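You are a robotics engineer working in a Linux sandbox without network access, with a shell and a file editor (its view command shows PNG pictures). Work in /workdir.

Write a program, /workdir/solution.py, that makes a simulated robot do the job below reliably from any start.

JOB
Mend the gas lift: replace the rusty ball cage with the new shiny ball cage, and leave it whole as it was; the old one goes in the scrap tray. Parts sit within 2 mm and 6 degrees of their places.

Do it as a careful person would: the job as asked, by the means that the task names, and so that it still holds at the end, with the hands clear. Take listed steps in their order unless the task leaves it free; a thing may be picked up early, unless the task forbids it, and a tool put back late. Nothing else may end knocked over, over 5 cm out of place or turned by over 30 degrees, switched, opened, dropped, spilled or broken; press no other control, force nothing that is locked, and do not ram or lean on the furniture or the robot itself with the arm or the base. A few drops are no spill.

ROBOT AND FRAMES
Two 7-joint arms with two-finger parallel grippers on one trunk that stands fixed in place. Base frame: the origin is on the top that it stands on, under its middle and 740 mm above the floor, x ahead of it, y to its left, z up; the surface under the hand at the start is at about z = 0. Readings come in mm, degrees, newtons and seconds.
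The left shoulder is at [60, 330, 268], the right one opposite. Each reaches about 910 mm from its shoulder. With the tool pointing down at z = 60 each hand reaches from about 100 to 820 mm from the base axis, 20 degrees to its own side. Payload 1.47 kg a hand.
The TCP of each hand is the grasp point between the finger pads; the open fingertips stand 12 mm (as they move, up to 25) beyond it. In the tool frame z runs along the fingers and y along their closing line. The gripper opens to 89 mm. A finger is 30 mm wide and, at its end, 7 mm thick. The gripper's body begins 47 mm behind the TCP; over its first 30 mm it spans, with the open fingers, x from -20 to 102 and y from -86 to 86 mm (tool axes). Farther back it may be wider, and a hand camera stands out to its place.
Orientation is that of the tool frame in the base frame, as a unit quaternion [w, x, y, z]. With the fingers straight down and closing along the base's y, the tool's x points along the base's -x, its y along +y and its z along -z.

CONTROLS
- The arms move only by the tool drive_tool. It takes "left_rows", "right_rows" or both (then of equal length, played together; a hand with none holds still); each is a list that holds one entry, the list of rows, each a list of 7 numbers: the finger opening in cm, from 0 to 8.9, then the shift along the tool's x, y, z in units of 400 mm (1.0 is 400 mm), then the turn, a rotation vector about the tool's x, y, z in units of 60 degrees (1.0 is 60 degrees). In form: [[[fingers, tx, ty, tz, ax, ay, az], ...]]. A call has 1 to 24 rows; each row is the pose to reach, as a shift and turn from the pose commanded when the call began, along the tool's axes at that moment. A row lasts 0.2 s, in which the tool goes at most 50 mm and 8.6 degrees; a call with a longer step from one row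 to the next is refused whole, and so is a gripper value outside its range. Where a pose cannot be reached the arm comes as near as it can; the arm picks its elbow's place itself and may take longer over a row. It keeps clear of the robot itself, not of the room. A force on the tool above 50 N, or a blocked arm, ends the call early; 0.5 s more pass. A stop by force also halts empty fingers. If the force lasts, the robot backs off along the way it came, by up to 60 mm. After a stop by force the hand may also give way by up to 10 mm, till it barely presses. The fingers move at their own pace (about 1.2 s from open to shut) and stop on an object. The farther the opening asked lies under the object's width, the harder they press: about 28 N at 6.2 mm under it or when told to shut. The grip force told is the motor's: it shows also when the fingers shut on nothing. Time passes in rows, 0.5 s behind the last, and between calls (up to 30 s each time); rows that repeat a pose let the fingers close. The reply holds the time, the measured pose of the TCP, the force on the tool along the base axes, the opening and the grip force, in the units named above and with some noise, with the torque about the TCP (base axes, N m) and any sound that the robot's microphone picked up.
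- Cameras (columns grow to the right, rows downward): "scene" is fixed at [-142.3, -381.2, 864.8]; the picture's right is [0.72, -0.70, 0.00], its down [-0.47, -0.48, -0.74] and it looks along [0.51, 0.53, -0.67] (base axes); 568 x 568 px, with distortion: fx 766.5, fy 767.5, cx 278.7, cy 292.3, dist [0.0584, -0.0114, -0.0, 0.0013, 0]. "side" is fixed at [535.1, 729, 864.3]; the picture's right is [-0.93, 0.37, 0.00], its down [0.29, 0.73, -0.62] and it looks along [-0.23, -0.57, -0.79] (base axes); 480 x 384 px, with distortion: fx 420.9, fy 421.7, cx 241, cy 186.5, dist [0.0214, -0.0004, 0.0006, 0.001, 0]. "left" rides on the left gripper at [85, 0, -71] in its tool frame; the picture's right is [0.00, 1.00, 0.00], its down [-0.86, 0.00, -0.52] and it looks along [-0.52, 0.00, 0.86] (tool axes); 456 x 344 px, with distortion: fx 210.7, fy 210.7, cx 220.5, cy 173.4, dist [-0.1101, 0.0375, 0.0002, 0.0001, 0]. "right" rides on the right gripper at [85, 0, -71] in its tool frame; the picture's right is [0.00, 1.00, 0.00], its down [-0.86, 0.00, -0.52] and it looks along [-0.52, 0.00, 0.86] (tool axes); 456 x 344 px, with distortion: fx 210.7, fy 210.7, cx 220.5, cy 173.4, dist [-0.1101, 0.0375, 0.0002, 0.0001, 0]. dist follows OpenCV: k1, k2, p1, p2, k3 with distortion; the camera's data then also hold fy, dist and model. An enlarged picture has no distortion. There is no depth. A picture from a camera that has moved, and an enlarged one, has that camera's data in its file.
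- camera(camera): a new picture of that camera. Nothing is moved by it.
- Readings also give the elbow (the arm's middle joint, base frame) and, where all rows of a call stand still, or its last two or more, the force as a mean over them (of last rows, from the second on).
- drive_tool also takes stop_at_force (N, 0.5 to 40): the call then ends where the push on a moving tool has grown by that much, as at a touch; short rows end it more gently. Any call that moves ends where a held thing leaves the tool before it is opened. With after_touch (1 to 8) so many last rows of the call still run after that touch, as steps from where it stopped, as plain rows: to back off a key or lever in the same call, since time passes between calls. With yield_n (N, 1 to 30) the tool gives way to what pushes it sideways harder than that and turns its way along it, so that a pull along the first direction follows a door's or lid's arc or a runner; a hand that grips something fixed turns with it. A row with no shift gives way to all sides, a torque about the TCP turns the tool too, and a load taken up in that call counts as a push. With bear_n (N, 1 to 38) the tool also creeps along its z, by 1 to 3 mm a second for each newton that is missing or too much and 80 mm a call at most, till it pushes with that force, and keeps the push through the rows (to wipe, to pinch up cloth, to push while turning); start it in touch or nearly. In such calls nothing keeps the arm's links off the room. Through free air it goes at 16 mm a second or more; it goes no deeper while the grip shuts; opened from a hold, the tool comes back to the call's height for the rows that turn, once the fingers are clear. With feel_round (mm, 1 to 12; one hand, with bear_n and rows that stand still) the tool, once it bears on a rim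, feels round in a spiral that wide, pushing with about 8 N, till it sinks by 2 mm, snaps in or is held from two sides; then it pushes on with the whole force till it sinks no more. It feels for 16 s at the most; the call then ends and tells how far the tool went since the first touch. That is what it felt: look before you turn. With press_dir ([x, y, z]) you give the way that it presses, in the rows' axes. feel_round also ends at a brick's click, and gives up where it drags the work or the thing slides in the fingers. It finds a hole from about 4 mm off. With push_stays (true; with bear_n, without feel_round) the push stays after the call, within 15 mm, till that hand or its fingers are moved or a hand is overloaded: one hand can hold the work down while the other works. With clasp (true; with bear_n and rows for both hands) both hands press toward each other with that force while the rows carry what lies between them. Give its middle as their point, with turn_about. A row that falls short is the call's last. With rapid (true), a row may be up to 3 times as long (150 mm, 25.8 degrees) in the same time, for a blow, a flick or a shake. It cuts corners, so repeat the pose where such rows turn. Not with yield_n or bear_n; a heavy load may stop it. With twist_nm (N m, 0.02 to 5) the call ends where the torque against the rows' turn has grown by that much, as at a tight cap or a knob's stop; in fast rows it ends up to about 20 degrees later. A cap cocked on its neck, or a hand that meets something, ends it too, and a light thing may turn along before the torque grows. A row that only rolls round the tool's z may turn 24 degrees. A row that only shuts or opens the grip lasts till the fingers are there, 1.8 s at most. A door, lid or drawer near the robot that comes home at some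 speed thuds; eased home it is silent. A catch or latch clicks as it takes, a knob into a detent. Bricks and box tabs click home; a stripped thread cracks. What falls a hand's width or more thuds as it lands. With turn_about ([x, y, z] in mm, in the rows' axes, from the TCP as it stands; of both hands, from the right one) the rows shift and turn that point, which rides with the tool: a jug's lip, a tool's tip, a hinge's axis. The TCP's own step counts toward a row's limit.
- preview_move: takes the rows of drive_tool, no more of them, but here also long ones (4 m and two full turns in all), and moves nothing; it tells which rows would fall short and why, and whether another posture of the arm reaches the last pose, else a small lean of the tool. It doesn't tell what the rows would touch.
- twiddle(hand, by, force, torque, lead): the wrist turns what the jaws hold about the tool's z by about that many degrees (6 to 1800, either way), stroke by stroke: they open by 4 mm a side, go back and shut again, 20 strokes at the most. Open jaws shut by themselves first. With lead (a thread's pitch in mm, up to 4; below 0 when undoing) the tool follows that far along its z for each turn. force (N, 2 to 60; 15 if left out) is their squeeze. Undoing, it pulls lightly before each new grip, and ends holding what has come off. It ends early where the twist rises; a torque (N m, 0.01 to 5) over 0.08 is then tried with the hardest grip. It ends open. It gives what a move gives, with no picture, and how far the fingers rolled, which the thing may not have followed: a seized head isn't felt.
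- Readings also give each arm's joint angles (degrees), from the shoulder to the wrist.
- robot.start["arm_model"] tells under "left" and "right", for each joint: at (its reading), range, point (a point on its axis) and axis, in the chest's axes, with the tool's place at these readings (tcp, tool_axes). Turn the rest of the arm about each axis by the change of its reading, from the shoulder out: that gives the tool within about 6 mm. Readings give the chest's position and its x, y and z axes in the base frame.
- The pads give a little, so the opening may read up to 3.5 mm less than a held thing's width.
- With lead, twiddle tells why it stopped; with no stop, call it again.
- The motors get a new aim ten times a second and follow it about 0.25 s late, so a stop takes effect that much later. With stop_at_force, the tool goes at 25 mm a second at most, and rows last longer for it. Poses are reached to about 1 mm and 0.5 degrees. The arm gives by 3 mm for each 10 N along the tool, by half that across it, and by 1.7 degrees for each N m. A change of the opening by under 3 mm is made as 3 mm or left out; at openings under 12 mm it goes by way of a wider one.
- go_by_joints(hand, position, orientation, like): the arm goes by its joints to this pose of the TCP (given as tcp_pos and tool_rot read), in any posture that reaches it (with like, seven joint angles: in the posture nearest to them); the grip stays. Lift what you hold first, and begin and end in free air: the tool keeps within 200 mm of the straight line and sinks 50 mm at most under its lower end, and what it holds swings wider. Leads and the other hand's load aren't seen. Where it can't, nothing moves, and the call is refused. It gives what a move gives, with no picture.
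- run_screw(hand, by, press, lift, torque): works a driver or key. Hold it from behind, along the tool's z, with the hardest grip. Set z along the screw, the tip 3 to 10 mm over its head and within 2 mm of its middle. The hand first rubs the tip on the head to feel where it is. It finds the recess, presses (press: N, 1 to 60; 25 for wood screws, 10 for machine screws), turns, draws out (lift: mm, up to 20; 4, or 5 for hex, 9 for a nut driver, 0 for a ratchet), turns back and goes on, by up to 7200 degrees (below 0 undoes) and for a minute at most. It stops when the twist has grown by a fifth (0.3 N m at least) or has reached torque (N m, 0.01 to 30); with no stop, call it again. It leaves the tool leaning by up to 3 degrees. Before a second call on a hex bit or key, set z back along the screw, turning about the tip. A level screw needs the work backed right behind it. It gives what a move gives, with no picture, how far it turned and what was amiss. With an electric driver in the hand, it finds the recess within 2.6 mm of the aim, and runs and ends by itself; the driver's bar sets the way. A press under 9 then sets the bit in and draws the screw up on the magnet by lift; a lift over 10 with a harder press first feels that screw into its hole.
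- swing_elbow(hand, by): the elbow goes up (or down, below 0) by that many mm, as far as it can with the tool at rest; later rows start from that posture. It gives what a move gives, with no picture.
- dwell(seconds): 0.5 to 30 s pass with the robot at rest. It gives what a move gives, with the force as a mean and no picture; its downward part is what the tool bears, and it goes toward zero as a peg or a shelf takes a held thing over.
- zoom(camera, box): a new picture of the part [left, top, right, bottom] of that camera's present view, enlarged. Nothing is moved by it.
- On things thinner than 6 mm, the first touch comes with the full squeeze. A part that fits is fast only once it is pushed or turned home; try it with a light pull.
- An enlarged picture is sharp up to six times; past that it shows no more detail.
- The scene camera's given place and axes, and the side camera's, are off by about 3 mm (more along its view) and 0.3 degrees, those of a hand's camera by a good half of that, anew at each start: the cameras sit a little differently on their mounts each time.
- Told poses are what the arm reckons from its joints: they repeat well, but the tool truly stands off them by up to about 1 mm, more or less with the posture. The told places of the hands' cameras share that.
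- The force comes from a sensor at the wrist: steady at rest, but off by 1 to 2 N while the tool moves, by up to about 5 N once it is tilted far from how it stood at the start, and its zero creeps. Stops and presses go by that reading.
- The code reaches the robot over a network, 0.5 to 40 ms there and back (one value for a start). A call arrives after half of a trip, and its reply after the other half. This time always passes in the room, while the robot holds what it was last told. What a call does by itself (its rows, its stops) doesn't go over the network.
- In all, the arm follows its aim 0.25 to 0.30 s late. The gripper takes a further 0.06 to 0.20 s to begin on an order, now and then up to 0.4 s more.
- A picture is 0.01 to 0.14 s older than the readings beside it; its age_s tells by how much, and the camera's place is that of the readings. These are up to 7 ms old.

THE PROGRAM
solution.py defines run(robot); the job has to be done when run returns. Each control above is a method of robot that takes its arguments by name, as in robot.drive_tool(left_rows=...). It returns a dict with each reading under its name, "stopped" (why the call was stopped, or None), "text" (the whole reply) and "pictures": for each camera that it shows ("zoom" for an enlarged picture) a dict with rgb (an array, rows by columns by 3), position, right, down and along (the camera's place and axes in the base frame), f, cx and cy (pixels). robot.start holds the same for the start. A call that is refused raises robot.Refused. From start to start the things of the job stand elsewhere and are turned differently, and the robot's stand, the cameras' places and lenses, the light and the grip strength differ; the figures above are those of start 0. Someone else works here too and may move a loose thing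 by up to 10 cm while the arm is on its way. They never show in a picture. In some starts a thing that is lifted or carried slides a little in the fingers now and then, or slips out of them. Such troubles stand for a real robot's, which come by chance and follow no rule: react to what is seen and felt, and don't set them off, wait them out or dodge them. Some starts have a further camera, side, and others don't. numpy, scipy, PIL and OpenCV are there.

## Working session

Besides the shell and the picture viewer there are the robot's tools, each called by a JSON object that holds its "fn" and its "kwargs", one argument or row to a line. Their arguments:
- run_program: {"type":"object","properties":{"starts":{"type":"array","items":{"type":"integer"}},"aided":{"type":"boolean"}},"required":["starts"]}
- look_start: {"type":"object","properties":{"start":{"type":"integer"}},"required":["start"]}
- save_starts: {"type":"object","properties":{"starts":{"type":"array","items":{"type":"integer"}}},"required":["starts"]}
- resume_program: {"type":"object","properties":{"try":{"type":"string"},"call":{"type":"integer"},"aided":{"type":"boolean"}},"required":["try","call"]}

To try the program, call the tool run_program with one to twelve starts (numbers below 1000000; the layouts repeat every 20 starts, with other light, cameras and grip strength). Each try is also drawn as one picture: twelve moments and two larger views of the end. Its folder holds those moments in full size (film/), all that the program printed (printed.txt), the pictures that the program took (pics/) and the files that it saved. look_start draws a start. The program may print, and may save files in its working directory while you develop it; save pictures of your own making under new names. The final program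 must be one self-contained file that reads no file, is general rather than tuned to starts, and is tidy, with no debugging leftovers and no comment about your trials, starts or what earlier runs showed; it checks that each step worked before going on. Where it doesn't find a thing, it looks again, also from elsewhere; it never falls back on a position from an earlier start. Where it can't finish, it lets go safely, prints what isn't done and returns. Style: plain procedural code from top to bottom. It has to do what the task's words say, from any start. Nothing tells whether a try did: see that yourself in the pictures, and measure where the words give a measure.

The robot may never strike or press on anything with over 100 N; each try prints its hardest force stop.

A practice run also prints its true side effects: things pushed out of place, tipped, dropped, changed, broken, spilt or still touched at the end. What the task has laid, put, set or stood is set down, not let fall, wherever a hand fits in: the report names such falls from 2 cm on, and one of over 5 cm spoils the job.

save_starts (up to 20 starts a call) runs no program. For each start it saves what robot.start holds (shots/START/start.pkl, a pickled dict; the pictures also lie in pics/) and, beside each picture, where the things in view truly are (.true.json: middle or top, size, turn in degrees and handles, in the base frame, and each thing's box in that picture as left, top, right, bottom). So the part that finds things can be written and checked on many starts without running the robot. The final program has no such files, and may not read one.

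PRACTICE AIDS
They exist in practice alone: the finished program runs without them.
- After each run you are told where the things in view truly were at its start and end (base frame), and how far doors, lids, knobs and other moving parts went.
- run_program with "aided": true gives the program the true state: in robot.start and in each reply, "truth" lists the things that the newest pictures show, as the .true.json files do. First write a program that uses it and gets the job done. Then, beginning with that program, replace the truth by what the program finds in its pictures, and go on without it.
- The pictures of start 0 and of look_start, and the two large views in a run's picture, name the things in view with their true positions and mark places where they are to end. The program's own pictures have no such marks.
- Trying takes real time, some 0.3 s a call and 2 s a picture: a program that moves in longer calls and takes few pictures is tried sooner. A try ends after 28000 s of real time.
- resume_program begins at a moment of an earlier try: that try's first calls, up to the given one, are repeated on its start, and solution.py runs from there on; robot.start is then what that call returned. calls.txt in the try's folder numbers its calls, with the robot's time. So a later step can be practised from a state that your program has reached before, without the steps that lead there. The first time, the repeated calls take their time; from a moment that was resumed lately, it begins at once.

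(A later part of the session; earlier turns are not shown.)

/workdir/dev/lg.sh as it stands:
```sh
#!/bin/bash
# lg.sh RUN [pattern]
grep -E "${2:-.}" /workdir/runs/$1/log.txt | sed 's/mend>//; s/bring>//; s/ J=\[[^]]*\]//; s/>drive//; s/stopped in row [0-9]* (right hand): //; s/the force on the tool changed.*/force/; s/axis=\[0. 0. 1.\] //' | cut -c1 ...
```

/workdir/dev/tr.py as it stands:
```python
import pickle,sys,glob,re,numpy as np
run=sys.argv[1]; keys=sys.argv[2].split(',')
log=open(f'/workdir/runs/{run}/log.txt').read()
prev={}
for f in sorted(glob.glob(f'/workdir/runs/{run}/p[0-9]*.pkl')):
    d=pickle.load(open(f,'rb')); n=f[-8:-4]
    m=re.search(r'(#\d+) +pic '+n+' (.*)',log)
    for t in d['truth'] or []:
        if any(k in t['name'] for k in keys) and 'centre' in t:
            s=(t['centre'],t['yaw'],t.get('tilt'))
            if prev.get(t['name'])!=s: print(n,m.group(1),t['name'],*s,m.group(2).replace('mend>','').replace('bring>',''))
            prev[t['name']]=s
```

{"fn": "run_program", "kwargs": {
  "starts": [84,85,86,87,88,89,90,91,92,93,94,95],
  "aided": true
}}

```text
start 84: the program ran to its end; ended at 361 s after 312 calls; force stops 0; side effects: gl cage old was dropped, not set down; picture: runs/033_start84/film.png
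truly, at the start (base frame, mm): shiny ball cage middle [305.0, -180.0, 25.0], turned -90.0 degrees; lift tube middle [375.0, -50.0, 107.0], turned -90.0 degrees; end washer middle [375.0, -50.0, 171.0], turned -90.0 degrees; retaining cap middle [375.0, -50.0, 183.0], turned -90.0 degrees; scrap tray top [265.0, -317.0, 4.0], turned -75.0 degrees; leaflet middle [568.0, 60.0, 133.0], turned -87.0 degrees; scrap tray middle [265.0, -317.0, 13.0], turned -75.0 degrees
truly, at the end (base frame, mm): shiny ball cage middle [375.0, -50.0, 160.0], turned -82.0 degrees; lift tube middle [374.0, -50.0, 107.0], turned -89.0 degrees; end washer middle [375.0, -50.0, 171.0], turned -89.0 degrees; retaining cap middle [375.0, -50.0, 183.0], turned -89.0 degrees; rusty ball cage middle [264.0, -323.0, 7.0], turned -21.0 degrees; scrap tray top [264.0, -323.0, 4.0], turned -74.0 degrees; leaflet middle [568.0, 60.0, 133.0], turned -87.0 degrees; scrap tray middle [264.0, -323.0, 13.0], turned -74.0 degrees
Once more: the rusty cage slipped out of the fingers.
Once more: the rusty cage lay in a tight place.
Done.

start 85: the program ran to its end; ended at 477 s after 436 calls; force stops 0; side effects: none; picture: runs/033_start85/film.png
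truly, at the start (base frame, mm): shiny ball cage middle [305.0, -130.0, 25.0], turned -90.0 degrees; lift tube middle [375.0, 0.0, 107.0], turned -90.0 degrees; end washer middle [375.0, 0.0, 171.0], turned -90.0 degrees; retaining cap middle [375.0, 0.0, 183.0], turned -90.0 degrees; scrap tray top [481.0, -171.0, 4.0], turned -94.0 degrees; leaflet middle [556.0, 127.0, 133.0], turned -93.0 degrees
truly, at the end (base frame, mm): shiny ball cage middle [375.0, 0.0, 160.0], turned -88.0 degrees; lift tube middle [375.0, 0.0, 107.0], turned -90.0 degrees; end washer middle [375.0, 0.0, 171.0], turned -90.0 degrees; retaining cap middle [375.0, 0.0, 183.0], turned -89.0 degrees; rusty ball cage middle [486.0, -172.0, 7.0], turned -90.0 degrees; scrap tray top [481.0, -171.0, 4.0], turned -94.0 degrees; scrap tray middle [481.0, -171.0, 13.0], turned -94.0 degrees; leaflet middle [556.0, 127.0, 133.0], turned -93.0 degrees
Once more: the upper race slipped out of the fingers.
Once more: the upper race lay in a tight place.
Once more: the upper race lay in a tight place.
Once more: the fingers met something above the upper race.
Once more: the fingers met something above the upper race.
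Once more: the fingers met something above the upper race.
Once more: the upper race slipped out of the fingers.
Done.

start 86: the program ran to its end; ended at 336 s after 294 calls; force stops 0; side effects: none; picture: runs/033_start86/film.png
truly, at the start (base frame, mm): shiny ball cage middle [305.0, -130.0, 25.0], turned -90.0 degrees; lift tube middle [375.0, 0.0, 107.0], turned -90.0 degrees; end washer middle [375.0, 0.0, 171.0], turned -90.0 degrees; retaining cap middle [375.0, 0.0, 183.0], turned -90.0 degrees; scrap tray top [416.0, -157.0, 4.0], turned 28.0 degrees
truly, at the end (base frame, mm): shiny ball cage middle [375.0, 0.0, 160.0], turned -90.0 degrees; lift tube middle [375.0, 0.0, 107.0], turned -86.0 degrees; end washer middle [375.0, 0.0, 171.0], turned -86.0 degrees; retaining cap middle [375.0, 0.0, 183.0], turned -84.0 degrees; rusty ball cage middle [416.0, -161.0, 7.0], turned -89.0 degrees; scrap tray top [416.0, -157.0, 4.0], turned 28.0 degrees; scrap tray middle [416.0, -157.0, 13.0], turned 28.0 degrees
Once more: the cap slipped out of the fingers.
Done.

start 87: the program ran to its end; ended at 724 s after 640 calls; force stops 1, the hardest at 50 N; side effects: none; picture: runs/033_start87/film.png
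truly, at the start (base frame, mm): shiny ball cage middle [305.0, -80.0, 25.0], turned -90.0 degrees; lift tube middle [375.0, 50.0, 107.0], turned -90.0 degrees; end washer middle [375.0, 50.0, 171.0], turned -90.0 degrees; retaining cap middle [375.0, 50.0, 183.0], turned -90.0 degrees; scrap tray top [426.0, -129.0, 4.0], turned -122.0 degrees; scrap tray middle [426.0, -129.0, 13.0], turned -122.0 degrees
truly, at the end (base frame, mm): shiny ball cage middle [375.0, 50.0, 160.0], turned -86.0 degrees; lift tube middle [375.0, 50.0, 107.0], turned -90.0 degrees; end washer middle [375.0, 50.0, 171.0], turned -90.0 degrees; retaining cap middle [375.0, 50.0, 183.0], turned -82.0 degrees; rusty ball cage middle [429.0, -131.0, 7.0], turned -89.0 degrees; scrap tray top [426.0, -129.0, 4.0], turned -122.0 degrees; scrap tray middle [426.0, -129.0, 13.0], turned -122.0 degrees
Once more: the rusty cage did not come free.
Once more: the upper race slipped out of the fingers.
Once more: the fingers met something above the upper race.
Once more: the upper race slipped out of the fingers.
Once more: the upper race slipped out of the fingers.
Once more: the upper race slipped out of the fingers.
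Once more: the upper race slipped out of the fingers.
Once more: the upper race slipped out of the fingers.
Once more: the fingers met something above the upper race.
Once more: the upper race slipped out of the fingers.
Once more: the upper race slipped out of the fingers.
Done.

start 88: the program ran to its end; ended at 400 s after 351 calls; force stops 0; side effects: none; picture: runs/033_start88/film.png
truly, at the start (base frame, mm): shiny ball cage middle [305.0, -130.0, 25.0], turned -90.0 degrees; lift tube middle [375.0, 0.0, 107.0], turned -90.0 degrees; end washer middle [375.0, 0.0, 171.0], turned -90.0 degrees; retaining cap middle [375.0, 0.0, 183.0], turned -90.0 degrees; scrap tray top [390.0, -247.0, 4.0], turned -52.0 degrees; leaflet middle [627.0, 104.0, 133.0], turned -80.0 degrees; scrap tray middle [390.0, -247.0, 13.0], turned -52.0 degrees
truly, at the end (base frame, mm): shiny ball cage middle [375.0, 0.0, 160.0], turned -86.0 degrees; lift tube middle [375.0, 0.0, 107.0], turned -89.0 degrees; end washer middle [375.0, 0.0, 171.0], turned -89.0 degrees; retaining cap middle [375.0, 0.0, 183.0], turned -89.0 degrees; rusty ball cage middle [392.0, -250.0, 7.0], turned -83.0 degrees; scrap tray top [390.0, -247.0, 4.0], turned -52.0 degrees; scrap tray middle [390.0, -247.0, 13.0], turned -52.0 degrees
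Once more: the rusty cage did not come free.
Once more: the rusty cage did not come free.
Once more: the shiny cage slipped out of the fingers.
Done.

start 89: the program ran to its end; ended at 343 s after 300 calls; force stops 0; side effects: none; picture: runs/033_start89/film.png
truly, at the start (base frame, mm): shiny ball cage middle [305.0, -130.0, 25.0], turned -90.0 degrees; lift tube middle [375.0, 0.0, 107.0], turned -90.0 degrees; end washer middle [375.0, 0.0, 171.0], turned -90.0 degrees; retaining cap middle [375.0, 0.0, 183.0], turned -90.0 degrees; scrap tray top [180.0, -41.0, 4.0], turned -23.0 degrees; leaflet middle [566.0, 82.0, 133.0], turned -95.0 degrees
truly, at the end (base frame, mm): shiny ball cage middle [375.0, 0.0, 160.0], turned -89.0 degrees; lift tube middle [375.0, 0.0, 107.0], turned -89.0 degrees; end washer middle [375.0, 0.0, 171.0], turned -89.0 degrees; retaining cap middle [375.0, 0.0, 183.0], turned -82.0 degrees; rusty ball cage middle [179.0, -42.0, 7.0], turned -89.0 degrees; scrap tray top [180.0, -41.0, 4.0], turned -23.0 degrees; scrap tray middle [180.0, -41.0, 13.0], turned -23.0 degrees; leaflet middle [566.0, 82.0, 133.0], turned -95.0 degrees
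Once more: the rusty cage did not come free.
Once more: the cap slipped out of the fingers.
Done.

start 90: the program ran to its end; ended at 352 s after 308 calls; force stops 0; side effects: none; picture: runs/033_start90/film.png
truly, at the start (base frame, mm): shiny ball cage middle [205.0, 70.0, 25.0], turned -90.0 degrees; lift tube middle [275.0, 200.0, 107.0], turned -90.0 degrees; end washer middle [275.0, 200.0, 171.0], turned -90.0 degrees; retaining cap middle [275.0, 200.0, 183.0], turned -90.0 degrees; scrap tray top [175.0, -66.0, 4.0], turned -118.0 degrees
truly, at the end (base frame, mm): shiny ball cage middle [275.0, 200.0, 160.0], turned -88.0 degrees; lift tube middle [275.0, 200.0, 107.0], turned -90.0 degrees; end washer middle [275.0, 200.0, 171.0], turned -90.0 degrees; retaining cap middle [275.0, 200.0, 183.0], turned -89.0 degrees; rusty ball cage middle [176.0, -69.0, 7.0], turned -86.0 degrees; scrap tray top [175.0, -66.0, 4.0], turned -118.0 degrees; scrap tray middle [175.0, -66.0, 13.0], turned -118.0 degrees
Once more: the rusty cage did not come free.
Once more: the upper race slipped out of the fingers.
Done.

start 91: the program ran to its end; ended at 278 s after 259 calls; force stops 0; side effects: none; picture: runs/033_start91/film.png
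truly, at the start (base frame, mm): shiny ball cage middle [255.0, -30.0, 25.0], turned -90.0 degrees; lift tube middle [325.0, 100.0, 107.0], turned -90.0 degrees; end washer middle [325.0, 100.0, 171.0], turned -90.0 degrees; retaining cap middle [325.0, 100.0, 183.0], turned -90.0 degrees; scrap tray top [300.0, -143.0, 4.0], turned -94.0 degrees; scrap tray middle [300.0, -143.0, 13.0], turned -94.0 degrees; leaflet middle [610.0, 30.0, 133.0], turned -93.0 degrees
truly, at the end (base frame, mm): rubber buffer middle [325.0, 100.0, 145.0], turned -84.0 degrees; bearing race middle [325.0, 100.0, 156.0], turned -82.0 degrees; shiny ball cage middle [325.0, 100.0, 161.0], turned -90.0 degrees; bearing race middle [276.0, 194.0, 19.0], turned -82.0 degrees; lift tube middle [410.0, 0.0, 63.0], turned -90.0 degrees; end washer middle [410.0, 1.0, 127.0], turned -90.0 degrees; retaining cap middle [278.0, 192.0, 9.0], turned -90.0 degrees; rusty ball cage middle [303.0, -145.0, 7.0], turned -84.0 degrees; scrap tray top [300.0, -143.0, 4.0], turned -94.0 degrees
Once more: the rusty cage did not come free.
Once more: the upper race slipped out of the fingers.
Stopped: the upper race was not found within reach. Not done: seating the upper race, seating the tube, seating the end washer, seating the cap, the last look.

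start 92: the program ran to its end; ended at 263 s after 227 calls; force stops 0; side effects: none; picture: runs/033_start92/film.png
truly, at the start (base frame, mm): shiny ball cage middle [305.0, -30.0, 25.0], turned -90.0 degrees; lift tube middle [375.0, 100.0, 107.0], turned -90.0 degrees; end washer middle [375.0, 100.0, 171.0], turned -90.0 degrees; retaining cap middle [375.0, 100.0, 183.0], turned -90.0 degrees; scrap tray top [300.0, -146.0, 4.0], turned -60.0 degrees
truly, at the end (base frame, mm): rubber buffer middle [375.0, 99.0, 145.0], turned -89.0 degrees; bearing race middle [375.0, 99.0, 157.0], turned -89.0 degrees; shiny ball cage middle [305.0, -30.0, 25.0], turned -90.0 degrees; bearing race middle [269.0, 111.0, 19.0], turned -78.0 degrees; lift tube middle [451.0, 0.0, 63.0], turned -89.0 degrees; end washer middle [451.0, 0.0, 127.0], turned -89.0 degrees; retaining cap middle [270.0, 111.0, 9.0], turned -83.0 degrees; rusty ball cage middle [442.0, -42.0, 3.0], turned -98.0 degrees; scrap tray top [300.0, -146.0, 4.0], turned -60.0 degrees; scrap tray middle [300.0, -146.0, 13.0], turned -60.0 degrees; leaflet middle [626.0, 118.0, 133.0], turned -79.0 degrees
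Once more: the cap slipped out of the fingers.
Once more: the rusty cage slipped out of the fingers.
Stopped: the rusty cage was not found within reach. Not done: scrapping the rusty cage, seating the lower race, seating the shiny cage, seating the upper race, seating the tube, seating the end washer, seating the cap, the last look.

start 93: the program ran to its end; ended at 171 s after 163 calls; force stops 0; side effects: none; picture: runs/033_start93/film.png
truly, at the start (base frame, mm): shiny ball cage middle [305.0, -30.0, 25.0], turned -90.0 degrees; lift tube middle [375.0, 100.0, 107.0], turned -90.0 degrees; end washer middle [375.0, 100.0, 171.0], turned -90.0 degrees; retaining cap middle [375.0, 100.0, 183.0], turned -90.0 degrees; scrap tray top [240.0, -183.0, 4.0], turned -87.0 degrees; scrap tray middle [240.0, -183.0, 13.0], turned -87.0 degrees; leaflet middle [621.0, 59.0, 133.0], turned -95.0 degrees
truly, at the end (base frame, mm): rubber buffer middle [375.0, 100.0, 145.0], turned -90.0 degrees; bearing race middle [375.0, 100.0, 156.0], turned -90.0 degrees; shiny ball cage middle [305.0, -30.0, 25.0], turned -90.0 degrees; bearing race middle [460.0, 151.0, 19.0], turned -88.0 degrees; lift tube middle [321.0, 211.0, 63.0], turned -90.0 degrees; end washer middle [321.0, 211.0, 127.0], turned -90.0 degrees; retaining cap middle [460.0, 150.0, 9.0], turned -90.0 degrees; rusty ball cage middle [375.0, 100.0, 161.0], turned -90.0 degrees; scrap tray top [240.0, -183.0, 4.0], turned -87.0 degrees
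Once more: the upper race slipped out of the fingers.
Stopped: the upper race was not found within reach. Not done: taking off the upper race, scrapping the rusty cage, seating the lower race, seating the shiny cage, seating the upper race, seating the tube, seating the end washer, seating the cap, the last look.

start 94: the program ran to its end; ended at 320 s after 289 calls; force stops 0; side effects: none; picture: runs/033_start94/film.png
truly, at the start (base frame, mm): shiny ball cage middle [305.0, -80.0, 25.0], turned -90.0 degrees; lift tube middle [375.0, 50.0, 107.0], turned -90.0 degrees; end washer middle [375.0, 50.0, 171.0], turned -90.0 degrees; retaining cap middle [375.0, 50.0, 183.0], turned -90.0 degrees; scrap tray top [322.0, -239.0, 4.0], turned -116.0 degrees; scrap tray middle [322.0, -239.0, 13.0], turned -116.0 degrees
truly, at the end (base frame, mm): shiny ball cage middle [375.0, 50.0, 160.0], turned -91.0 degrees; lift tube middle [375.0, 51.0, 107.0], turned -89.0 degrees; end washer middle [375.0, 50.0, 171.0], turned -90.0 degrees; retaining cap middle [375.0, 50.0, 183.0], turned -75.0 degrees; rusty ball cage middle [326.0, -241.0, 7.0], turned -89.0 degrees; scrap tray top [322.0, -239.0, 4.0], turned -116.0 degrees; scrap tray middle [322.0, -239.0, 13.0], turned -116.0 degrees
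Once more: the cap slipped out of the fingers.
Done.

start 95: the program ran to its end; ended at 254 s after 231 calls; force stops 0; side effects: gl cage on the floor; picture: runs/033_start95/film.png
truly, at the start (base frame, mm): shiny ball cage middle [105.0, 70.0, 25.0], turned -90.0 degrees; lift tube middle [175.0, 200.0, 107.0], turned -90.0 degrees; end washer middle [175.0, 200.0, 171.0], turned -90.0 degrees; retaining cap middle [175.0, 200.0, 183.0], turned -90.0 degrees; scrap tray top [137.0, -79.0, 4.0], turned -80.0 degrees; leaflet middle [435.0, 214.0, 133.0], turned -83.0 degrees
truly, at the end (base frame, mm): rubber buffer middle [175.0, 200.0, 145.0], turned -90.0 degrees; bearing race middle [175.0, 200.0, 156.0], turned -90.0 degrees; shiny ball cage middle [-442.0, 502.0, -728.0], turned 84.0 degrees; bearing race middle [247.0, 130.0, 19.0], turned -82.0 degrees; lift tube middle [249.0, 9.0, 63.0], turned -86.0 degrees; end washer middle [249.0, 9.0, 127.0], turned -86.0 degrees; retaining cap middle [248.0, 129.0, 9.0], turned -90.0 degrees; rusty ball cage middle [139.0, -80.0, 7.0], turned -90.0 degrees; scrap tray top [137.0, -79.0, 4.0], turned -80.0 degrees; leaflet middle [435.0, 214.0, 133.0], turned -83.0 degrees; sticky notes middle [465.0, -250.0, 5.0], turned -98.0 degrees
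Once more: the shiny cage slipped out of the fingers.
Stopped: the shiny cage was not found within reach. Not done: seating the shiny cage, seating the upper race, seating the tube, seating the end washer, seating the cap, the last look.
```

```bash
cd /workdir; dev/lg.sh 033_start84 '.' 170 | awk '/INJECT drop/{f=1} f' | grep -v preview | head -75;  python dev/tr.py 033_start84 'rusty ball cage,scrap tray' | tail -24
```

```text
INJECT drop rusty cage [ 272.5 -290.2  244. ]
#129 [140.2] attempt>scrap>fly>drive r p=[273.9, -290.4, 245.2] ypr=[-7.6  0.1 -0.1] F=[0.4, 0.4, 0.4] g=31.3/0.1 >> heard: thud
#130 [141.6] attempt>scrap>fly>drive r p=[274.0, -290.3, 245.2] ypr=[-7.6  0.1 -0.1] F=[0.5, 0.4, 0.2] g=0.0/21.0
AGAIN the rusty cage slipped out of the fingers
#131 [142.8] attempt>let_go>set_fingers>drive r p=[273.9, -290.3, 245.1] ypr=[-7.6  0.1 -0.1] F=[0.1, 0.6, 0.7] g=10.1/0.1
#132 [144.2] attempt>let_go>move_z>drive r p=[273.8, -290.5, 285.2] ypr=[-7.6  0.1 -0.1] F=[-0.2, 0.4, 0.4] g=10.1/0.2
#134 [146.4] attempt>locate>search>surveys>survey>fly>drive r p=[299.4, -100.3, 370.0] ypr=[-0.2 24.8 -0.2] F=[-0.1, 0.4, 0.3] g=88.8/0.0
#135   pic p027 attempt>locate>search>surveys>survey
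#136   pic p028 attempt>locate>search>sightings
   FIT p028 rusty cage guess=[ 268.   -282.      4.54] got=[ 265.99 -282.27   -2.58] sharp=0.84 col=0.88
   FIT p028 rusty cage guess=[ 269.07 -282.      7.75] got=[ 265.01 -266.03   40.92] axis=[ 0.09 -0.43  0.9 ] sharp=0.74 col=0.93
#137   pic p029 attempt>locate>search>sightings
   FIT p029 rusty cage guess=[396.   -30.     4.54] got=[408.84 -34.35   5.55] sharp=0.19 col=0.00
   FIT p029 rusty cage guess=[397.07 -30.     7.75] got=[395.61 -42.76  38.06] axis=[-0.83 -0.45 -0.33] sharp=0.59 col=0.00
#138   pic p030 attempt>locate>search>sightings
   FIT p030 rusty cage guess=[280.   -38.     4.54] got=[266.67 -44.83  52.29] sharp=1.00 col=0.00
   FIT p030 rusty cage guess=[281.07 -38.     7.75] got=[266.62 -44.95  52.91] axis=[-0.12 -0.08  0.99] sharp=1.00 col=0.00
#139   pic p031 attempt>locate>search>sightings
   FIT p031 rusty cage guess=[434.   -16.     4.54] got=[430.87 -27.59 -11.95] sharp=0.36 col=0.00
   FIT p031 rusty cage guess=[435.07 -16.     7.75] got=[444.93 -24.06   8.91] axis=[ 0.33 -0.73  0.6 ] sharp=0.39 col=0.00
#140   pic p032 attempt>locate>search>sightings
   FIT p032 rusty cage guess=[462.   -16.     4.54] got=[433.05 -25.11  50.72] sharp=0.33 col=0.00
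   FIT p032 rusty cage guess=[463.07 -16.     7.75] got=[450.84 -21.36   2.49] axis=[-0.49 -0.86  0.15] sharp=0.29 col=0.00
#141   pic p033 attempt>locate>search>sightings
   FIT p033 rusty cage guess=[314.   162.     4.54] got=[315.35 135.98  50.01] sharp=0.21 col=0.00
   FIT p033 rusty cage guess=[315.07 162.     7.75] got=[323.58 130.9   33.91] axis=[ 0.02 -0.99  0.13] sharp=0.24 col=0.00
#143 [159.2] attempt>locate>search>inspect>hover>fly>drive r p=[265.6, -282.7, 166.0] ypr=[-67.6   0.3  -0. ] F=[0.0, 0.7, -0.2] g=33.6/0.1
#144 [160.6] attempt>locate>search>inspect>hover>fly>drive r p=[265.5, -282.3, 87.6] ypr=[-67.6   0.3  -0. ] F=[0.3, 0.4, 0.5] g=33.6/0.0
#145   pic p034 attempt>locate>search>inspect>hover
   FIT p034 rusty cage guess=[ 265.99 -282.27   -2.58] got=[ 266.14 -275.75    8.12] sharp=0.75 col=0.81
   FIT p034 rusty cage guess=[ 267.05 -282.27    0.63] got=[ 266.23 -276.23    5.51] axis=[-0.48  0.85  0.22] sharp=0.75 col=0.86
#147 [165.7] attempt>locate>search>inspect>hover>fly>drive r p=[266.1, -275.4, 68.0] ypr=[-7.5  0.1  0.1] F=[0.2, 0.4, 0.0] g=33.6/0.0
#148   pic p035 attempt>locate>search>inspect>hover
   FIT p035 rusty cage guess=[ 266.14 -275.75    8.12] got=[ 265.16 -276.27    8.71] sharp=0.94 col=0.97
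#150 [168.5] attempt>take>take>grip>drag_clear>fly>drive r p=[267.9, -285.2, 72.1] ypr=[-52.6 -25.1   0.4] F=[0.1, 0.5, 0.4] g=0.0/22.7
#151 [170.7] attempt>take>take>grip>drag_clear>lower>move_z>drive r p=[268.1, -286.1, 41.0] ypr=[-52.6 -25.1   0.4] F=[0.1, 0.5, 0.1] g=0.0/22.8
#152 [172.2] attempt>take>take>grip>drag_clear>lower>move_z>drive r p=[268.0, -285.4, 38.7] ypr=[-52.5 -25.    0.5] F=[0.2, 0.1, 1.1] g=0.0/22.8 STOP force
#153 [173.2] attempt>take>take>grip>drag_clear>move_z>drive r p=[268.1, -285.3, 38.6] ypr=[-52.5 -25.1   0.3] F=[-0.6, -0.6, 3.9] g=0.0/23.0
#154 [175.9] attempt>take>take>grip>drag_clear>drive r p=[271.8, -315.2, 37.7] ypr=[-52.8 -25.2  -0. ] F=[-0.1, 0.3, 0.1] g=0.0/23.0
#155 [177.6] attempt>take>take>grip>drag_clear>move_z>drive r p=[272.2, -315.8, 68.0] ypr=[-52.7 -25.1   0.2] F=[0.1, 0.4, -0.2] g=0.0/22.2
AGAIN the rusty cage lay in a tight place
#156 [178.8] attempt>let_go>set_fingers>drive r p=[272.2, -315.8, 67.9] ypr=[-52.7 -25.1   0.2] F=[0.2, 0.6, 0.0] g=10.1/0.0
#157 [180.2] attempt>let_go>move_z>drive r p=[272.3, -315.7, 107.0] ypr=[-52.7 -25.1   0.2] F=[-0.5, 0.1, 0.0] g=10.1/0.0
#159 [182.4] attempt>locate>inspect>hover>fly>drive r p=[269.2, -306.8, 68.4] ypr=[-7.8  0.1 -0.2] F=[-0.1, 0.3, 0.1] g=34.0/0.1
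#160   pic p036 attempt>locate>inspect>hover
   FIT p036 rusty cage guess=[ 269.05 -305.63    8.71] got=[ 270.46 -300.58    9.14] sharp=0.26 col=0.44
   FIT p036 rusty cage guess=[ 270.11 -305.63   11.92] got=[ 263.53 -301.95   11.66] axis=[-0.67 -0.39  0.63] sharp=0.35 col=0.41
#162 [184.5] attempt>locate>inspect>hover>fly>drive r p=[268.7, -306.3, 98.6] ypr=[-7.8  0.1 -0.2] F=[0.1, 0.4, -0.2] g=34.0/0.1
#163   pic p037 attempt>locate>inspect>hover
   FIT p037 rusty cage guess=[ 269.05 -305.63    8.71] got=[ 267.76 -294.12    7.93] sharp=0.99 col=1.00
#165 [187.4] attempt>locate>inspect>hover>fly>drive r p=[268.2, -294.7, 67.5] ypr=[-67.8  -0.2  -0.5] F=[0.3, 0.4, 0.0] g=34.0/0.0
#166   pic p038 attempt>locate>inspect>hover
   FIT p038 rusty cage guess=[ 267.76 -294.12    7.93] got=[ 268.48 -293.26    8.69] sharp=1.00 col=1.00
#168 [188.6] attempt>take>take>grip>set_fingers>drive r p=[268.4, -294.7, 67.6] ypr=[-67.8  -0.2  -0.5] F=[0.3, 0.2, 0.4] g=34.0/0.1
#169 [189.6] attempt>take>take>grip>fly>drive r p=[268.1, -294.0, 57.8] ypr=[-67.8  -0.2  -0.5] F=[0.2, 0.4, 0.1] g=34.0/0.0
#170 [191.6] attempt>take>take>grip>lower>move_z>drive r p=[268.7, -294.2, 31.6] ypr=[-67.8  -0.2  -0.5] F=[0.4, 0.5, 0.1] g=34.0/0.0
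#171 [193.0] attempt>take>take>grip>lower>move_z>drive r p=[268.9, -293.9, 28.8] ypr=[-67.8  -0.2  -0.5] F=[-0.4, 0.1, 0.7] g=34.0/0.1 STOP force
#172 [194.4] attempt>take>take>grip>set_fingers>drive r p=[269.0, -293.9, 29.3] ypr=[-67.8  -0.3  -0.4] F=[0.4, 0.4, 1.7] g=22.9/27.4
#173 [196.2] attempt>take>take>move_z>drive r p=[268.1, -294.3, 52.9] ypr=[-67.8  -0.2  -0.5] F=[0.3, 0.6, 0.1] g=22.9/28.0
#174   pic p039 attempt>take>take>check_hold
   FIT p039 rusty cage guess=[ 267.52 -293.67   32.29] got=[ 268.26 -294.91   30.57] axis=[-0.01  0.02  1.  ] sharp=0.92 col=0.99
   hang rusty cage [ 0.88 -0.11 20.61] -> [-0.53  0.13 22.34] axis [ 0.02 -0.01 -1.  ]
#176 [197.7] attempt>scrap>fly>drive r p=[268.2, -294.0, 63.8] ypr=[-67.8  -0.2  -0.5] F=[0.0, 0.4, -0.1] g=22.9/27.7
#177 [200.0] attempt>scrap>fly>drive r p=[262.3, -316.8, 153.4] ypr=[-7.6 -0.2  0.4] F=[0.3, 0.6, 0.2] g=22.9/27.6
#178   pic p040 attempt>scrap
   tray [ 264. -323.] [146. 112.] 16
#181 [201.9] attempt>scrap>set_down>fly>drive r p=[262.6, -323.2, 60.7] ypr=[-7.6 -0.2  0.4] F=[0.4, 0.3, 0.3] g=22.9/28.2
#182   pic p041 attempt>scrap>set_down>check_hold
   FIT p041 rusty cage guess=[ 263.24 -323.02   38.37] got=[ 262.84 -322.98   38.92] axis=[-0.02 -0.01  1.  ] sharp=0.91 col=1.00
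   hang rusty cage [-0.53  0.13 22.34] -> [-0.13  0.12 21.78] axis [ 0.01 -0.01 -1.  ]
#183 [203.8] attempt>scrap>set_down>drive r p=[262.5, -323.4, 42.1] ypr=[-7.6 -0.1  0.4] F=[-0.2, 0.6, 0.3] g=22.9/27.6
#184 [205.0] attempt>scrap>set_down>lower>move_z>drive r p=[263.5, -324.1, 35.5] ypr=[-7.6 -0.1  0.4] F=[0.0, 0.8, 0.1] g=22.9/27.8
#185 [207.0] attempt>scrap>set_down>lower>move_z>drive r p=[263.4, -323.5, 29.6] ypr=[-7.6 -0.2  0.4] F=[0.4, 0.6, 1.1] g=22.9/27.5 STOP force
#186 [208.2] attempt>scrap>set_down>let_go>set_fingers>drive r p=[263.4, -323.5, 29.6] ypr=[-7.6 -0.2  0.4] F=[0.0, 0.2, 0.4] g=33.2/0.1
#187 [209.6] attempt>scrap>set_down>let_go>move_z>drive r p=[263.4, -324.1, 69.6] ypr=[-7.6 -0.2  0.4] F=[0.2, 0.6, 0.2] g=33.2/0.1
p001 #5 scrap tray [265.0, -317.0, 13.0] -75.0 0 attempt>prepare>explore>survey
p018 #87 rusty ball cage [375.0, -50.0, 160.0] -91.0 0 attempt>locate>inspect>hover
p019 #94 rusty ball cage [375.0, -50.0, 161.0] -91.0 0 attempt>take>take
p025 #123 rusty ball cage [375.0, -50.0, 184.0] -91.0 0 attempt>take>take
p026 #125 rusty ball cage [375.0, -50.0, 217.0] -91.0 0 attempt>take>take>check_hold
p027 #135 rusty ball cage [267.0, -277.0, 7.0] -79.0 0 attempt>locate>search>surveys>survey
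p036 #160 rusty ball cage [269.0, -294.0, 7.0] -80.0 0 attempt>locate>inspect>hover
p036 #160 scrap tray [266.0, -321.0, 13.0] -75.0 0 attempt>locate>inspect>hover
p039 #174 rusty ball cage [268.0, -294.0, 30.0] -80.0 0 attempt>take>take>check_hold
p039 #174 scrap tray [264.0, -323.0, 13.0] -74.0 0 attempt>take>take>check_hold
p040 #178 rusty ball cage [263.0, -316.0, 131.0] -20.0 1 attempt>scrap
p041 #182 rusty ball cage [263.0, -322.0, 39.0] -20.0 1 attempt>scrap>set_down>check_hold
p042 #190 rusty ball cage [264.0, -323.0, 7.0] -21.0 0 attempt>lies_at>inspect>hover
```

```bash
cd /workdir; dev/lg.sh 033_start87 'grip|AGAIN|INJECT|take>move_z|FIT.*race.*sharp=(0.[6-9]|1)|STOP' 185 | awk '/INJECT drop/{f=1} f' | grep -v preview | sed 's/attempt>//;s/take>take/take/;s/mount>//' | head -110
```

```text
INJECT drop upper race [432.3  -2.6 242.1]
AGAIN the upper race slipped out of the fingers
   FIT p040 upper race guess=[442.   -14.     2.34] got=[440.08  -5.11  -9.26] sharp=0.99 col=1.00
   FIT p041 upper race guess=[440.08  -5.11  -9.26] got=[430.86  -9.45   2.14] sharp=0.87 col=0.95
   FIT p042 upper race guess=[430.86  -9.45   2.14] got=[436.11  -8.38   1.84] sharp=0.95 col=0.91
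   FIT p043 upper race guess=[436.11  -8.38   1.84] got=[436.    -8.62   1.61] sharp=0.97 col=0.92
#227 [243.8] take>grip>set_fingers>drive r p=[436.2, -8.3, 152.8] ypr=[-7.5  0.   0.1] F=[-0.1, -0.2, 0.2] g=35.9/0.1
#228 [245.4] take>grip>fly>drive r p=[443.9, -9.7, 52.6] ypr=[-7.5  0.   0.1] F=[-0.1, 0.0, 0.2] g=35.9/0.0
#229 [246.9] take>grip>lower>move_z>drive r p=[444.3, -9.7, 41.5] ypr=[-7.5  0.   0.1] F=[-0.2, -0.2, 0.0] g=35.9/0.0 STOP force
#230 [247.9] take>grip>lower>move_z>drive r p=[443.5, -10.1, 41.2] ypr=[-7.6  0.   0.1] F=[-0.2, 0.1, 0.0] g=35.9/0.0 STOP force
#231 [249.0] take>grip>move_z>drive r p=[443.8, -10.1, 71.7] ypr=[-7.6  0.   0.1] F=[-0.3, -0.1, 0.1] g=35.9/0.1
#233 [250.0] take>grip>drag_clear>fly>drive r p=[442.1, -12.4, 61.1] ypr=[-7.6  0.   0.1] F=[-0.2, 0.1, 0.1] g=0.0/19.6
#234 [251.8] take>grip>drag_clear>lower>move_z>drive r p=[442.3, -12.0, 42.0] ypr=[-7.6  0.   0.1] F=[0.2, 0.2, 0.8] g=0.0/21.7 STOP force
#235 [252.7] take>grip>drag_clear>lower>move_z>drive r p=[442.0, -12.0, 42.0] ypr=[-7.6  0.   0.1] F=[0.0, 0.3, 0.2] g=0.0/22.7 STOP force
#236 [253.9] take>grip>drag_clear>move_z>drive r p=[442.3, -12.5, 72.3] ypr=[-7.6  0.   0.2] F=[-0.1, -0.2, 0.4] g=0.0/22.8
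AGAIN the fingers met something above the upper race
   FIT p044 upper race guess=[436.    -8.62   1.61] got=[435.58  -8.5    1.78] sharp=0.93 col=0.91
#243 [258.7] take>grip>set_fingers>drive r p=[435.9, -8.4, 153.0] ypr=[-7.5 -0.1 -0.3] F=[-0.1, -0.3, 0.1] g=35.9/0.0
#244 [260.2] take>grip>fly>drive r p=[443.3, -9.5, 52.8] ypr=[-7.5 -0.1 -0.3] F=[-0.3, -0.2, 0.5] g=35.9/0.2
#245 [262.2] take>grip>lower>move_z>drive r p=[443.6, -9.7, 26.4] ypr=[-7.5 -0.1 -0.3] F=[0.3, 0.1, 0.3] g=35.9/0.1
#246 [263.4] take>grip>lower>move_z>drive r p=[443.5, -9.8, 24.7] ypr=[-7.5 -0.1 -0.3] F=[-0.2, -0.5, 1.0] g=35.9/0.1 STOP force
#247 [264.4] take>grip>move_z>drive r p=[443.5, -9.7, 24.6] ypr=[-7.5 -0.1 -0.3] F=[-0.5, -0.9, 3.0] g=35.9/0.0
#248 [265.5] take>grip>set_fingers>drive r p=[443.9, -8.7, 25.3] ypr=[-7.5 -0.1 -0.1] F=[-0.2, 0.5, 3.7] g=26.0/28.0
#249 [267.3] take>move_z>drive r p=[443.4, -9.8, 47.9] ypr=[-7.5 -0.1 -0.3] F=[0.0, -0.2, -0.1] g=0.0/22.7 STOP the held thing left the tool; the commanded pose is no
AGAIN the upper race slipped out of the fingers
   FIT p047 upper race guess=[442.   -14.     2.34] got=[437.21 -14.48  -7.44] sharp=1.00 col=0.97
   FIT p048 upper race guess=[437.21 -14.48  -7.44] got=[431.83 -19.93   2.83] sharp=0.84 col=1.00
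   FIT p048 upper race guess=[437.75 -14.48  -2.31] got=[432.05 -21.84  -0.68] axis=[-0.15  0.39  0.91] sharp=0.69 col=0.87
   FIT p049 upper race guess=[431.83 -19.93   2.83] got=[433.77 -17.49   2.  ] sharp=0.94 col=0.97
#267 [287.8] take>grip>set_fingers>drive r p=[432.4, -20.3, 153.3] ypr=[-7.6  0.   0.2] F=[-0.1, -0.1, 0.0] g=35.9/0.0
#268 [288.8] take>grip>fly>drive r p=[441.8, -18.6, 153.1] ypr=[-7.6  0.   0.2] F=[-0.1, -0.2, 0.2] g=35.9/0.1
#269 [290.3] take>grip>fly>drive r p=[442.1, -18.2, 52.7] ypr=[-7.6  0.   0.2] F=[-0.1, -0.2, 0.2] g=35.9/0.1
#270 [292.2] take>grip>lower>move_z>drive r p=[441.5, -18.3, 27.2] ypr=[-7.6  0.   0.2] F=[0.0, -0.6, 0.5] g=35.9/0.0
#271 [293.6] take>grip>lower>move_z>drive r p=[442.1, -18.0, 24.6] ypr=[-7.6  0.   0.2] F=[-0.1, -0.7, 0.3] g=35.9/0.5 STOP force
#272 [294.6] take>grip>move_z>drive r p=[442.1, -17.9, 24.5] ypr=[-7.6  0.   0.2] F=[-0.5, -1.0, 2.4] g=35.9/0.6
#273 [295.9] take>grip>set_fingers>drive r p=[442.2, -18.1, 25.5] ypr=[-7.5  0.   0.1] F=[-0.6, -1.5, 5.0] g=26.0/28.3
#274 [297.6] take>move_z>drive r p=[441.9, -18.2, 47.9] ypr=[-7.6  0.   0.2] F=[0.2, -0.1, 0.3] g=0.0/21.7 STOP the held thing left the tool; the commanded pose is no
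AGAIN the upper race slipped out of the fingers
   FIT p053 upper race guess=[446.   -10.     2.34] got=[441.04  -2.77  -5.89] sharp=0.99 col=1.00
   FIT p054 upper race guess=[441.04  -2.77  -5.89] got=[433.25  -6.18   1.88] sharp=0.86 col=0.96
   FIT p055 upper race guess=[433.25  -6.18   1.88] got=[438.26  -5.44   2.1 ] sharp=0.95 col=0.93
   FIT p056 upper race guess=[438.26  -5.44   2.1 ] got=[433.35  -6.21   2.55] sharp=0.84 col=0.96
   FIT p056 upper race guess=[438.8   -5.44   7.22] got=[432.29  -6.33  -0.2 ] axis=[0.76 0.03 0.65] sharp=0.81 col=0.96
#300 [331.6] take>grip>set_fingers>drive r p=[437.9, -5.6, 110.1] ypr=[-172.4   -0.     0.2] F=[-0.4, -0.3, 0.2] g=35.7/0.1
#301 [332.9] take>grip>fly>fly>drive r p=[437.8, -5.2, 193.0] ypr=[-172.4    0.1    0.2] F=[-0.1, -0.3, 0.0] g=35.7/0.0
#302 [335.9] take>grip>fly>fly>drive r p=[439.8, -6.4, 249.7] ypr=[-90.2   0.2   0.1] F=[-0.3, -0.3, -0.2] g=35.7/0.0
#303 [338.8] take>grip>fly>drive r p=[441.2, -7.6, 152.2] ypr=[-7.3 -0.1 -0.1] F=[0.1, 0.1, 0.1] g=35.7/0.0
#304 [340.4] take>grip>fly>drive r p=[440.9, -7.7, 53.1] ypr=[-7.5 -0.1 -0.1] F=[-0.3, 0.0, 0.2] g=35.7/0.0
#305 [341.9] take>grip>lower>move_z>drive r p=[441.0, -7.2, 40.4] ypr=[-7.5 -0.1 -0.1] F=[-0.1, -0.1, -0.1] g=35.7/0.0 STOP force
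#306 [343.3] take>grip>lower>move_z>drive r p=[441.4, -6.9, 27.7] ypr=[-7.5 -0.1 -0.1] F=[-0.1, 0.0, 0.1] g=35.7/0.1
#307 [344.8] take>grip>lower>move_z>drive r p=[441.0, -7.0, 24.9] ypr=[-7.5 -0.1  0. ] F=[-0.2, -0.4, 0.8] g=35.7/0.0 STOP force
#308 [345.7] take>grip>move_z>drive r p=[441.1, -7.0, 24.9] ypr=[-7.3 -0.1  0. ] F=[-0.9, -0.7, 2.8] g=35.7/0.1
#309 [346.8] take>grip>set_fingers>drive r p=[441.6, -6.6, 25.1] ypr=[-7.3 -0.1  0. ] F=[-0.3, -0.3, 4.0] g=25.2/28.0
#310 [348.6] take>move_z>drive r p=[440.6, -7.5, 47.5] ypr=[-7.3 -0.1  0. ] F=[0.1, 0.1, 0.0] g=25.2/28.3
   FIT p057 upper race guess=[432.35  -7.11  24.95] got=[436.9   -7.12  24.12] axis=[-0.02  0.    1.  ] sharp=0.94 col=0.93
   FIT p057 upper race guess=[432.34  -7.11  30.95] got=[436.89  -7.12  24.13] axis=[-0.02  0.    1.  ] sharp=0.94 col=0.93
   FIT p057 upper race guess=[432.35  -7.11  24.95] got=[436.88  -7.12  24.14] axis=[-0.02  0.    1.  ] sharp=0.94 col=0.93
   FIT p057 upper race guess=[432.37  -7.11  18.95] got=[436.92  -7.13  24.09] axis=[-0.02  0.    1.  ] sharp=0.94 col=0.93
#312 [351.1] thread>fly>drive r p=[441.2, -7.3, 124.4] ypr=[-7.5 -0.2  0.1] F=[0.0, -0.2, 0.0] g=0.0/23.0 STOP the held thing left the tool; the commanded pose is now the
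AGAIN the upper race slipped out of the fingers
   FIT p059 upper race guess=[446.   -10.     2.34] got=[440.97  -7.69  -6.88] sharp=0.97 col=0.94
   FIT p060 upper race guess=[440.97  -7.69  -6.88] got=[432.48 -11.77   1.37] sharp=0.79 col=0.87
   FIT p060 upper race guess=[441.51  -7.69  -1.75] got=[428.7  -12.31  -6.43] axis=[0.46 0.02 0.89] sharp=0.84 col=0.83
   FIT p061 upper race guess=[432.48 -11.77   1.37] got=[437.56 -10.87   1.35] sharp=0.94 col=0.90
   FIT p062 upper race guess=[437.56 -10.87   1.35] got=[437.41 -10.31   2.77] sharp=0.97 col=0.78
#334 [378.6] take>grip>set_fingers>drive r p=[437.4, -11.0, 61.1] ypr=[-7.6  0.1 -0.1] F=[0.1, -0.6, 0.1] g=36.3/0.0
#335 [379.5] take>grip>fly>drive r p=[445.7, -12.2, 53.7] ypr=[-7.6  0.2 -0.1] F=[-0.1, -0.4, 0.0] g=36.3/0.1
#336 [381.5] take>grip>lower>move_z>drive r p=[445.2, -11.1, 27.3] ypr=[-7.6  0.2 -0.1] F=[-0.2, -0.2, 0.3] g=36.3/0.1
#337 [383.0] take>grip>lower>move_z>drive r p=[445.5, -11.2, 24.8] ypr=[-7.6  0.1 -0. ] F=[-0.2, -0.1, 0.3] g=36.3/0.1 STOP force
#338 [384.0] take>grip>move_z>drive r p=[445.6, -11.2, 24.7] ypr=[-7.6  0.1 -0. ] F=[-0.6, -0.3, 2.4] g=35.9/0.1
#339 [385.3] take>grip>set_fingers>drive r p=[446.2, -11.5, 25.4] ypr=[-7.5  0.   0.1] F=[-0.5, -0.5, 4.3] g=25.6/28.2
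#340 [386.4] take>move_z>drive r p=[445.5, -10.7, 28.0] ypr=[-7.5 -0.1  0.1] F=[-1.1, -0.3, 3.0] g=19.5/27.6 STOP force
AGAIN the upper race slipped out of the fingers
   FIT p065 upper race guess=[458.   -12.     2.34] got=[463.48 -11.54   2.59] sharp=0.61 col=0.03
   FIT p065 upper race guess=[458.54 -12.     7.47] got=[466.29  -8.47  -6.22] axis=[-0.58  0.38  0.72] sharp=0.61 col=0.00
   FIT p079 upper race guess=[438.   -16.     2.34] got=[437.14 -16.79  -5.73] sharp=1.00 col=1.00
   FIT p080 upper race guess=[437.14 -16.79  -5.73] got=[434.08 -19.08   2.09] sharp=0.92 col=1.00
   FIT p081 upper race guess=[434.08 -19.08   2.09] got=[435.78 -17.12   1.9 ] sharp=0.94 col=0.97
#376 [423.0] take>grip>set_fingers>drive r p=[434.3, -19.6, 151.9] ypr=[-7.7 -0.  -0.2] F=[-0.1, -0.4, -0.1] g=35.7/0.1
#377 [425.9] take>grip>fly>fly>drive r p=[439.5, -18.1, 249.2] ypr=[-90.    0.2  -0.1] F=[-0.2, -0.1, 0.0] g=35.7/0.1
#378 [428.9] take>grip>fly>drive r p=[443.8, -16.5, 151.9] ypr=[-172.4   -0.3   -0. ] F=[-0.3, -0.3, -0.2] g=35.7/0.0
#379 [430.4] take>grip>fly>drive r p=[444.0, -16.8, 51.5] ypr=[-172.3   -0.3   -0. ] F=[-0.1, 0.0, 0.1] g=35.7/0.1
#380 [432.4] take>grip>lower>move_z>drive r p=[443.6, -17.0, 25.7] ypr=[-172.3   -0.3   -0. ] F=[-0.2, 0.1, 0.1] g=35.7/0.1
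#381 [433.6] take>grip>lower>move_z>drive r p=[443.4, -16.8, 24.8] ypr=[-172.3   -0.3   -0. ] F=[-0.4, 0.1, 0.7] g=35.7/0.1 STOP force
#382 [434.6] take>grip>move_z>drive r p=[443.6, -16.7, 24.8] ypr=[-172.3   -0.3   -0. ] F=[-0.6, 0.0, 2.6] g=35.7/0.0
#383 [435.9] take>grip>set_fingers>drive r p=[444.1, -16.9, 25.6] ypr=[-172.7   -0.2   -0.1] F=[-0.7, -0.1, 3.5] g=26.0/27.4
#384 [437.6] take>move_z>drive r p=[443.4, -17.5, 47.3] ypr=[-172.7   -0.1   -0. ] F=[-0.1, 0.0, -0.4] g=26.0/28.1
   FIT p082 upper race guess=[435.13 -17.76  23.58] got=[429.41 -20.26  23.5 ] axis=[0.01 0.   1.  ] sharp=0.94 col=0.98
   FIT p082 upper race guess=[435.14 -17.76  29.58] got=[429.43 -20.26  23.52] axis=[0.01 0.   1.  ] sharp=0.94 col=0.98
   FIT p082 upper race guess=[435.13 -17.76  23.58] got=[429.58 -20.23  23.66] axis=[0.01 0.   1.  ] sharp=0.94 col=0.98
   FIT p082 upper race guess=[435.11 -17.76  17.58] got=[429.42 -20.27  23.49] axis=[0.01 0.   1.  ] sharp=0.95 col=0.98
#386 [439.8] thread>fly>fly>drive r p=[443.2, -17.1, 54.1] ypr=[-172.7   -0.1   -0.1] F=[-0.4, -0.1, -0.3] g=0.0/22.8 STOP the held thing left the tool; the commanded pose
AGAIN the upper race slipped out of the fingers
   FIT p085 upper race guess=[460.   -16.     2.34] got=[457.44 -15.24  15.79] sharp=0.65 col=0.02
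   FIT p094 upper race guess=[ 426.   -140.      2.34] got=[ 439.2  -141.27  -12.5 ] sharp=0.74 col=0.00
   FIT p094 upper race guess=[ 426.54 -140.      7.47] got=[ 432.58 -131.74    4.56] axis=[-0.45  0.86  0.24] sharp=0.77 col=0.00
   FIT p100 upper race guess=[438.   -30.     2.34] got=[438.95 -32.71  -5.31] sharp=1.00 col=1.00
   FIT p101 upper race guess=[438.95 -32.71  -5.31] got=[436.56 -35.36   2.35] sharp=0.88 col=1.00
   FIT p102 upper race guess=[436.56 -35.36   2.35] got=[437.79 -32.42   2.65] sharp=0.96 col=1.00
#440 [487.0] take>grip>set_fingers>drive r p=[436.1, -35.1, 62.4] ypr=[-7.5 -0.1  0.1] F=[0.0, 0.0, 0.3] g=36.3/0.0
#441 [488.5] take>grip>fly>drive r p=[436.0, -35.4, 153.2] ypr=[-7.5 -0.  -0.1] F=[-0.1, -0.1, 0.0] g=36.3/0.0
#442 [491.7] take>grip>fly>drive r p=[437.6, -32.5, 152.7] ypr=[-97.7  -0.   -0.3] F=[0.2, -0.2, 0.4] g=36.3/0.0
#443 [493.2] take>grip>fly>drive r p=[437.9, -32.0, 53.4] ypr=[-97.5  -0.1  -0.2] F=[0.1, -0.3, 0.4] g=36.3/0.0
#444 [494.8] take>grip>lower>move_z>drive r p=[438.4, -32.3, 42.4] ypr=[-97.7   0.2  -0. ] F=[0.3, -0.5, 0.8] g=36.3/0.5 STOP force
#445 [495.8] take>grip>lower>move_z>drive r p=[438.2, -32.4, 42.3] ypr=[-97.7   0.1   0.1] F=[-0.3, -0.3, 1.9] g=35.9/0.1 STOP force
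#446 [496.9] take>grip>move_z>drive r p=[437.7, -32.3, 71.8] ypr=[-97.7   0.2  -0. ] F=[-0.1, -0.2, 0.1] g=36.3/0.0
#448 [498.3] take>grip>drag_clear>fly>drive r p=[437.6, -32.1, 153.0] ypr=[-97.5   0.    0. ] F=[0.2, 0.3, -0.1] g=0.0/21.2
#449 [501.4] take>grip>drag_clear>fly>drive r p=[437.8, -32.0, 152.6] ypr=[-7.5  0.2 -0.4] F=[-0.1, 0.1, 0.3] g=0.0/21.4
#450 [503.0] take>grip>drag_clear>fly>drive r p=[437.2, -32.3, 61.5] ypr=[-7.5  0.2 -0.5] F=[0.0, 0.0, 0.0] g=0.0/21.3
#451 [505.1] take>grip>drag_clear>lower>move_z>drive r p=[437.1, -32.1, 30.6] ypr=[-7.5  0.2 -0.4] F=[0.1, -0.2, 0.3] g=0.0/21.3
```

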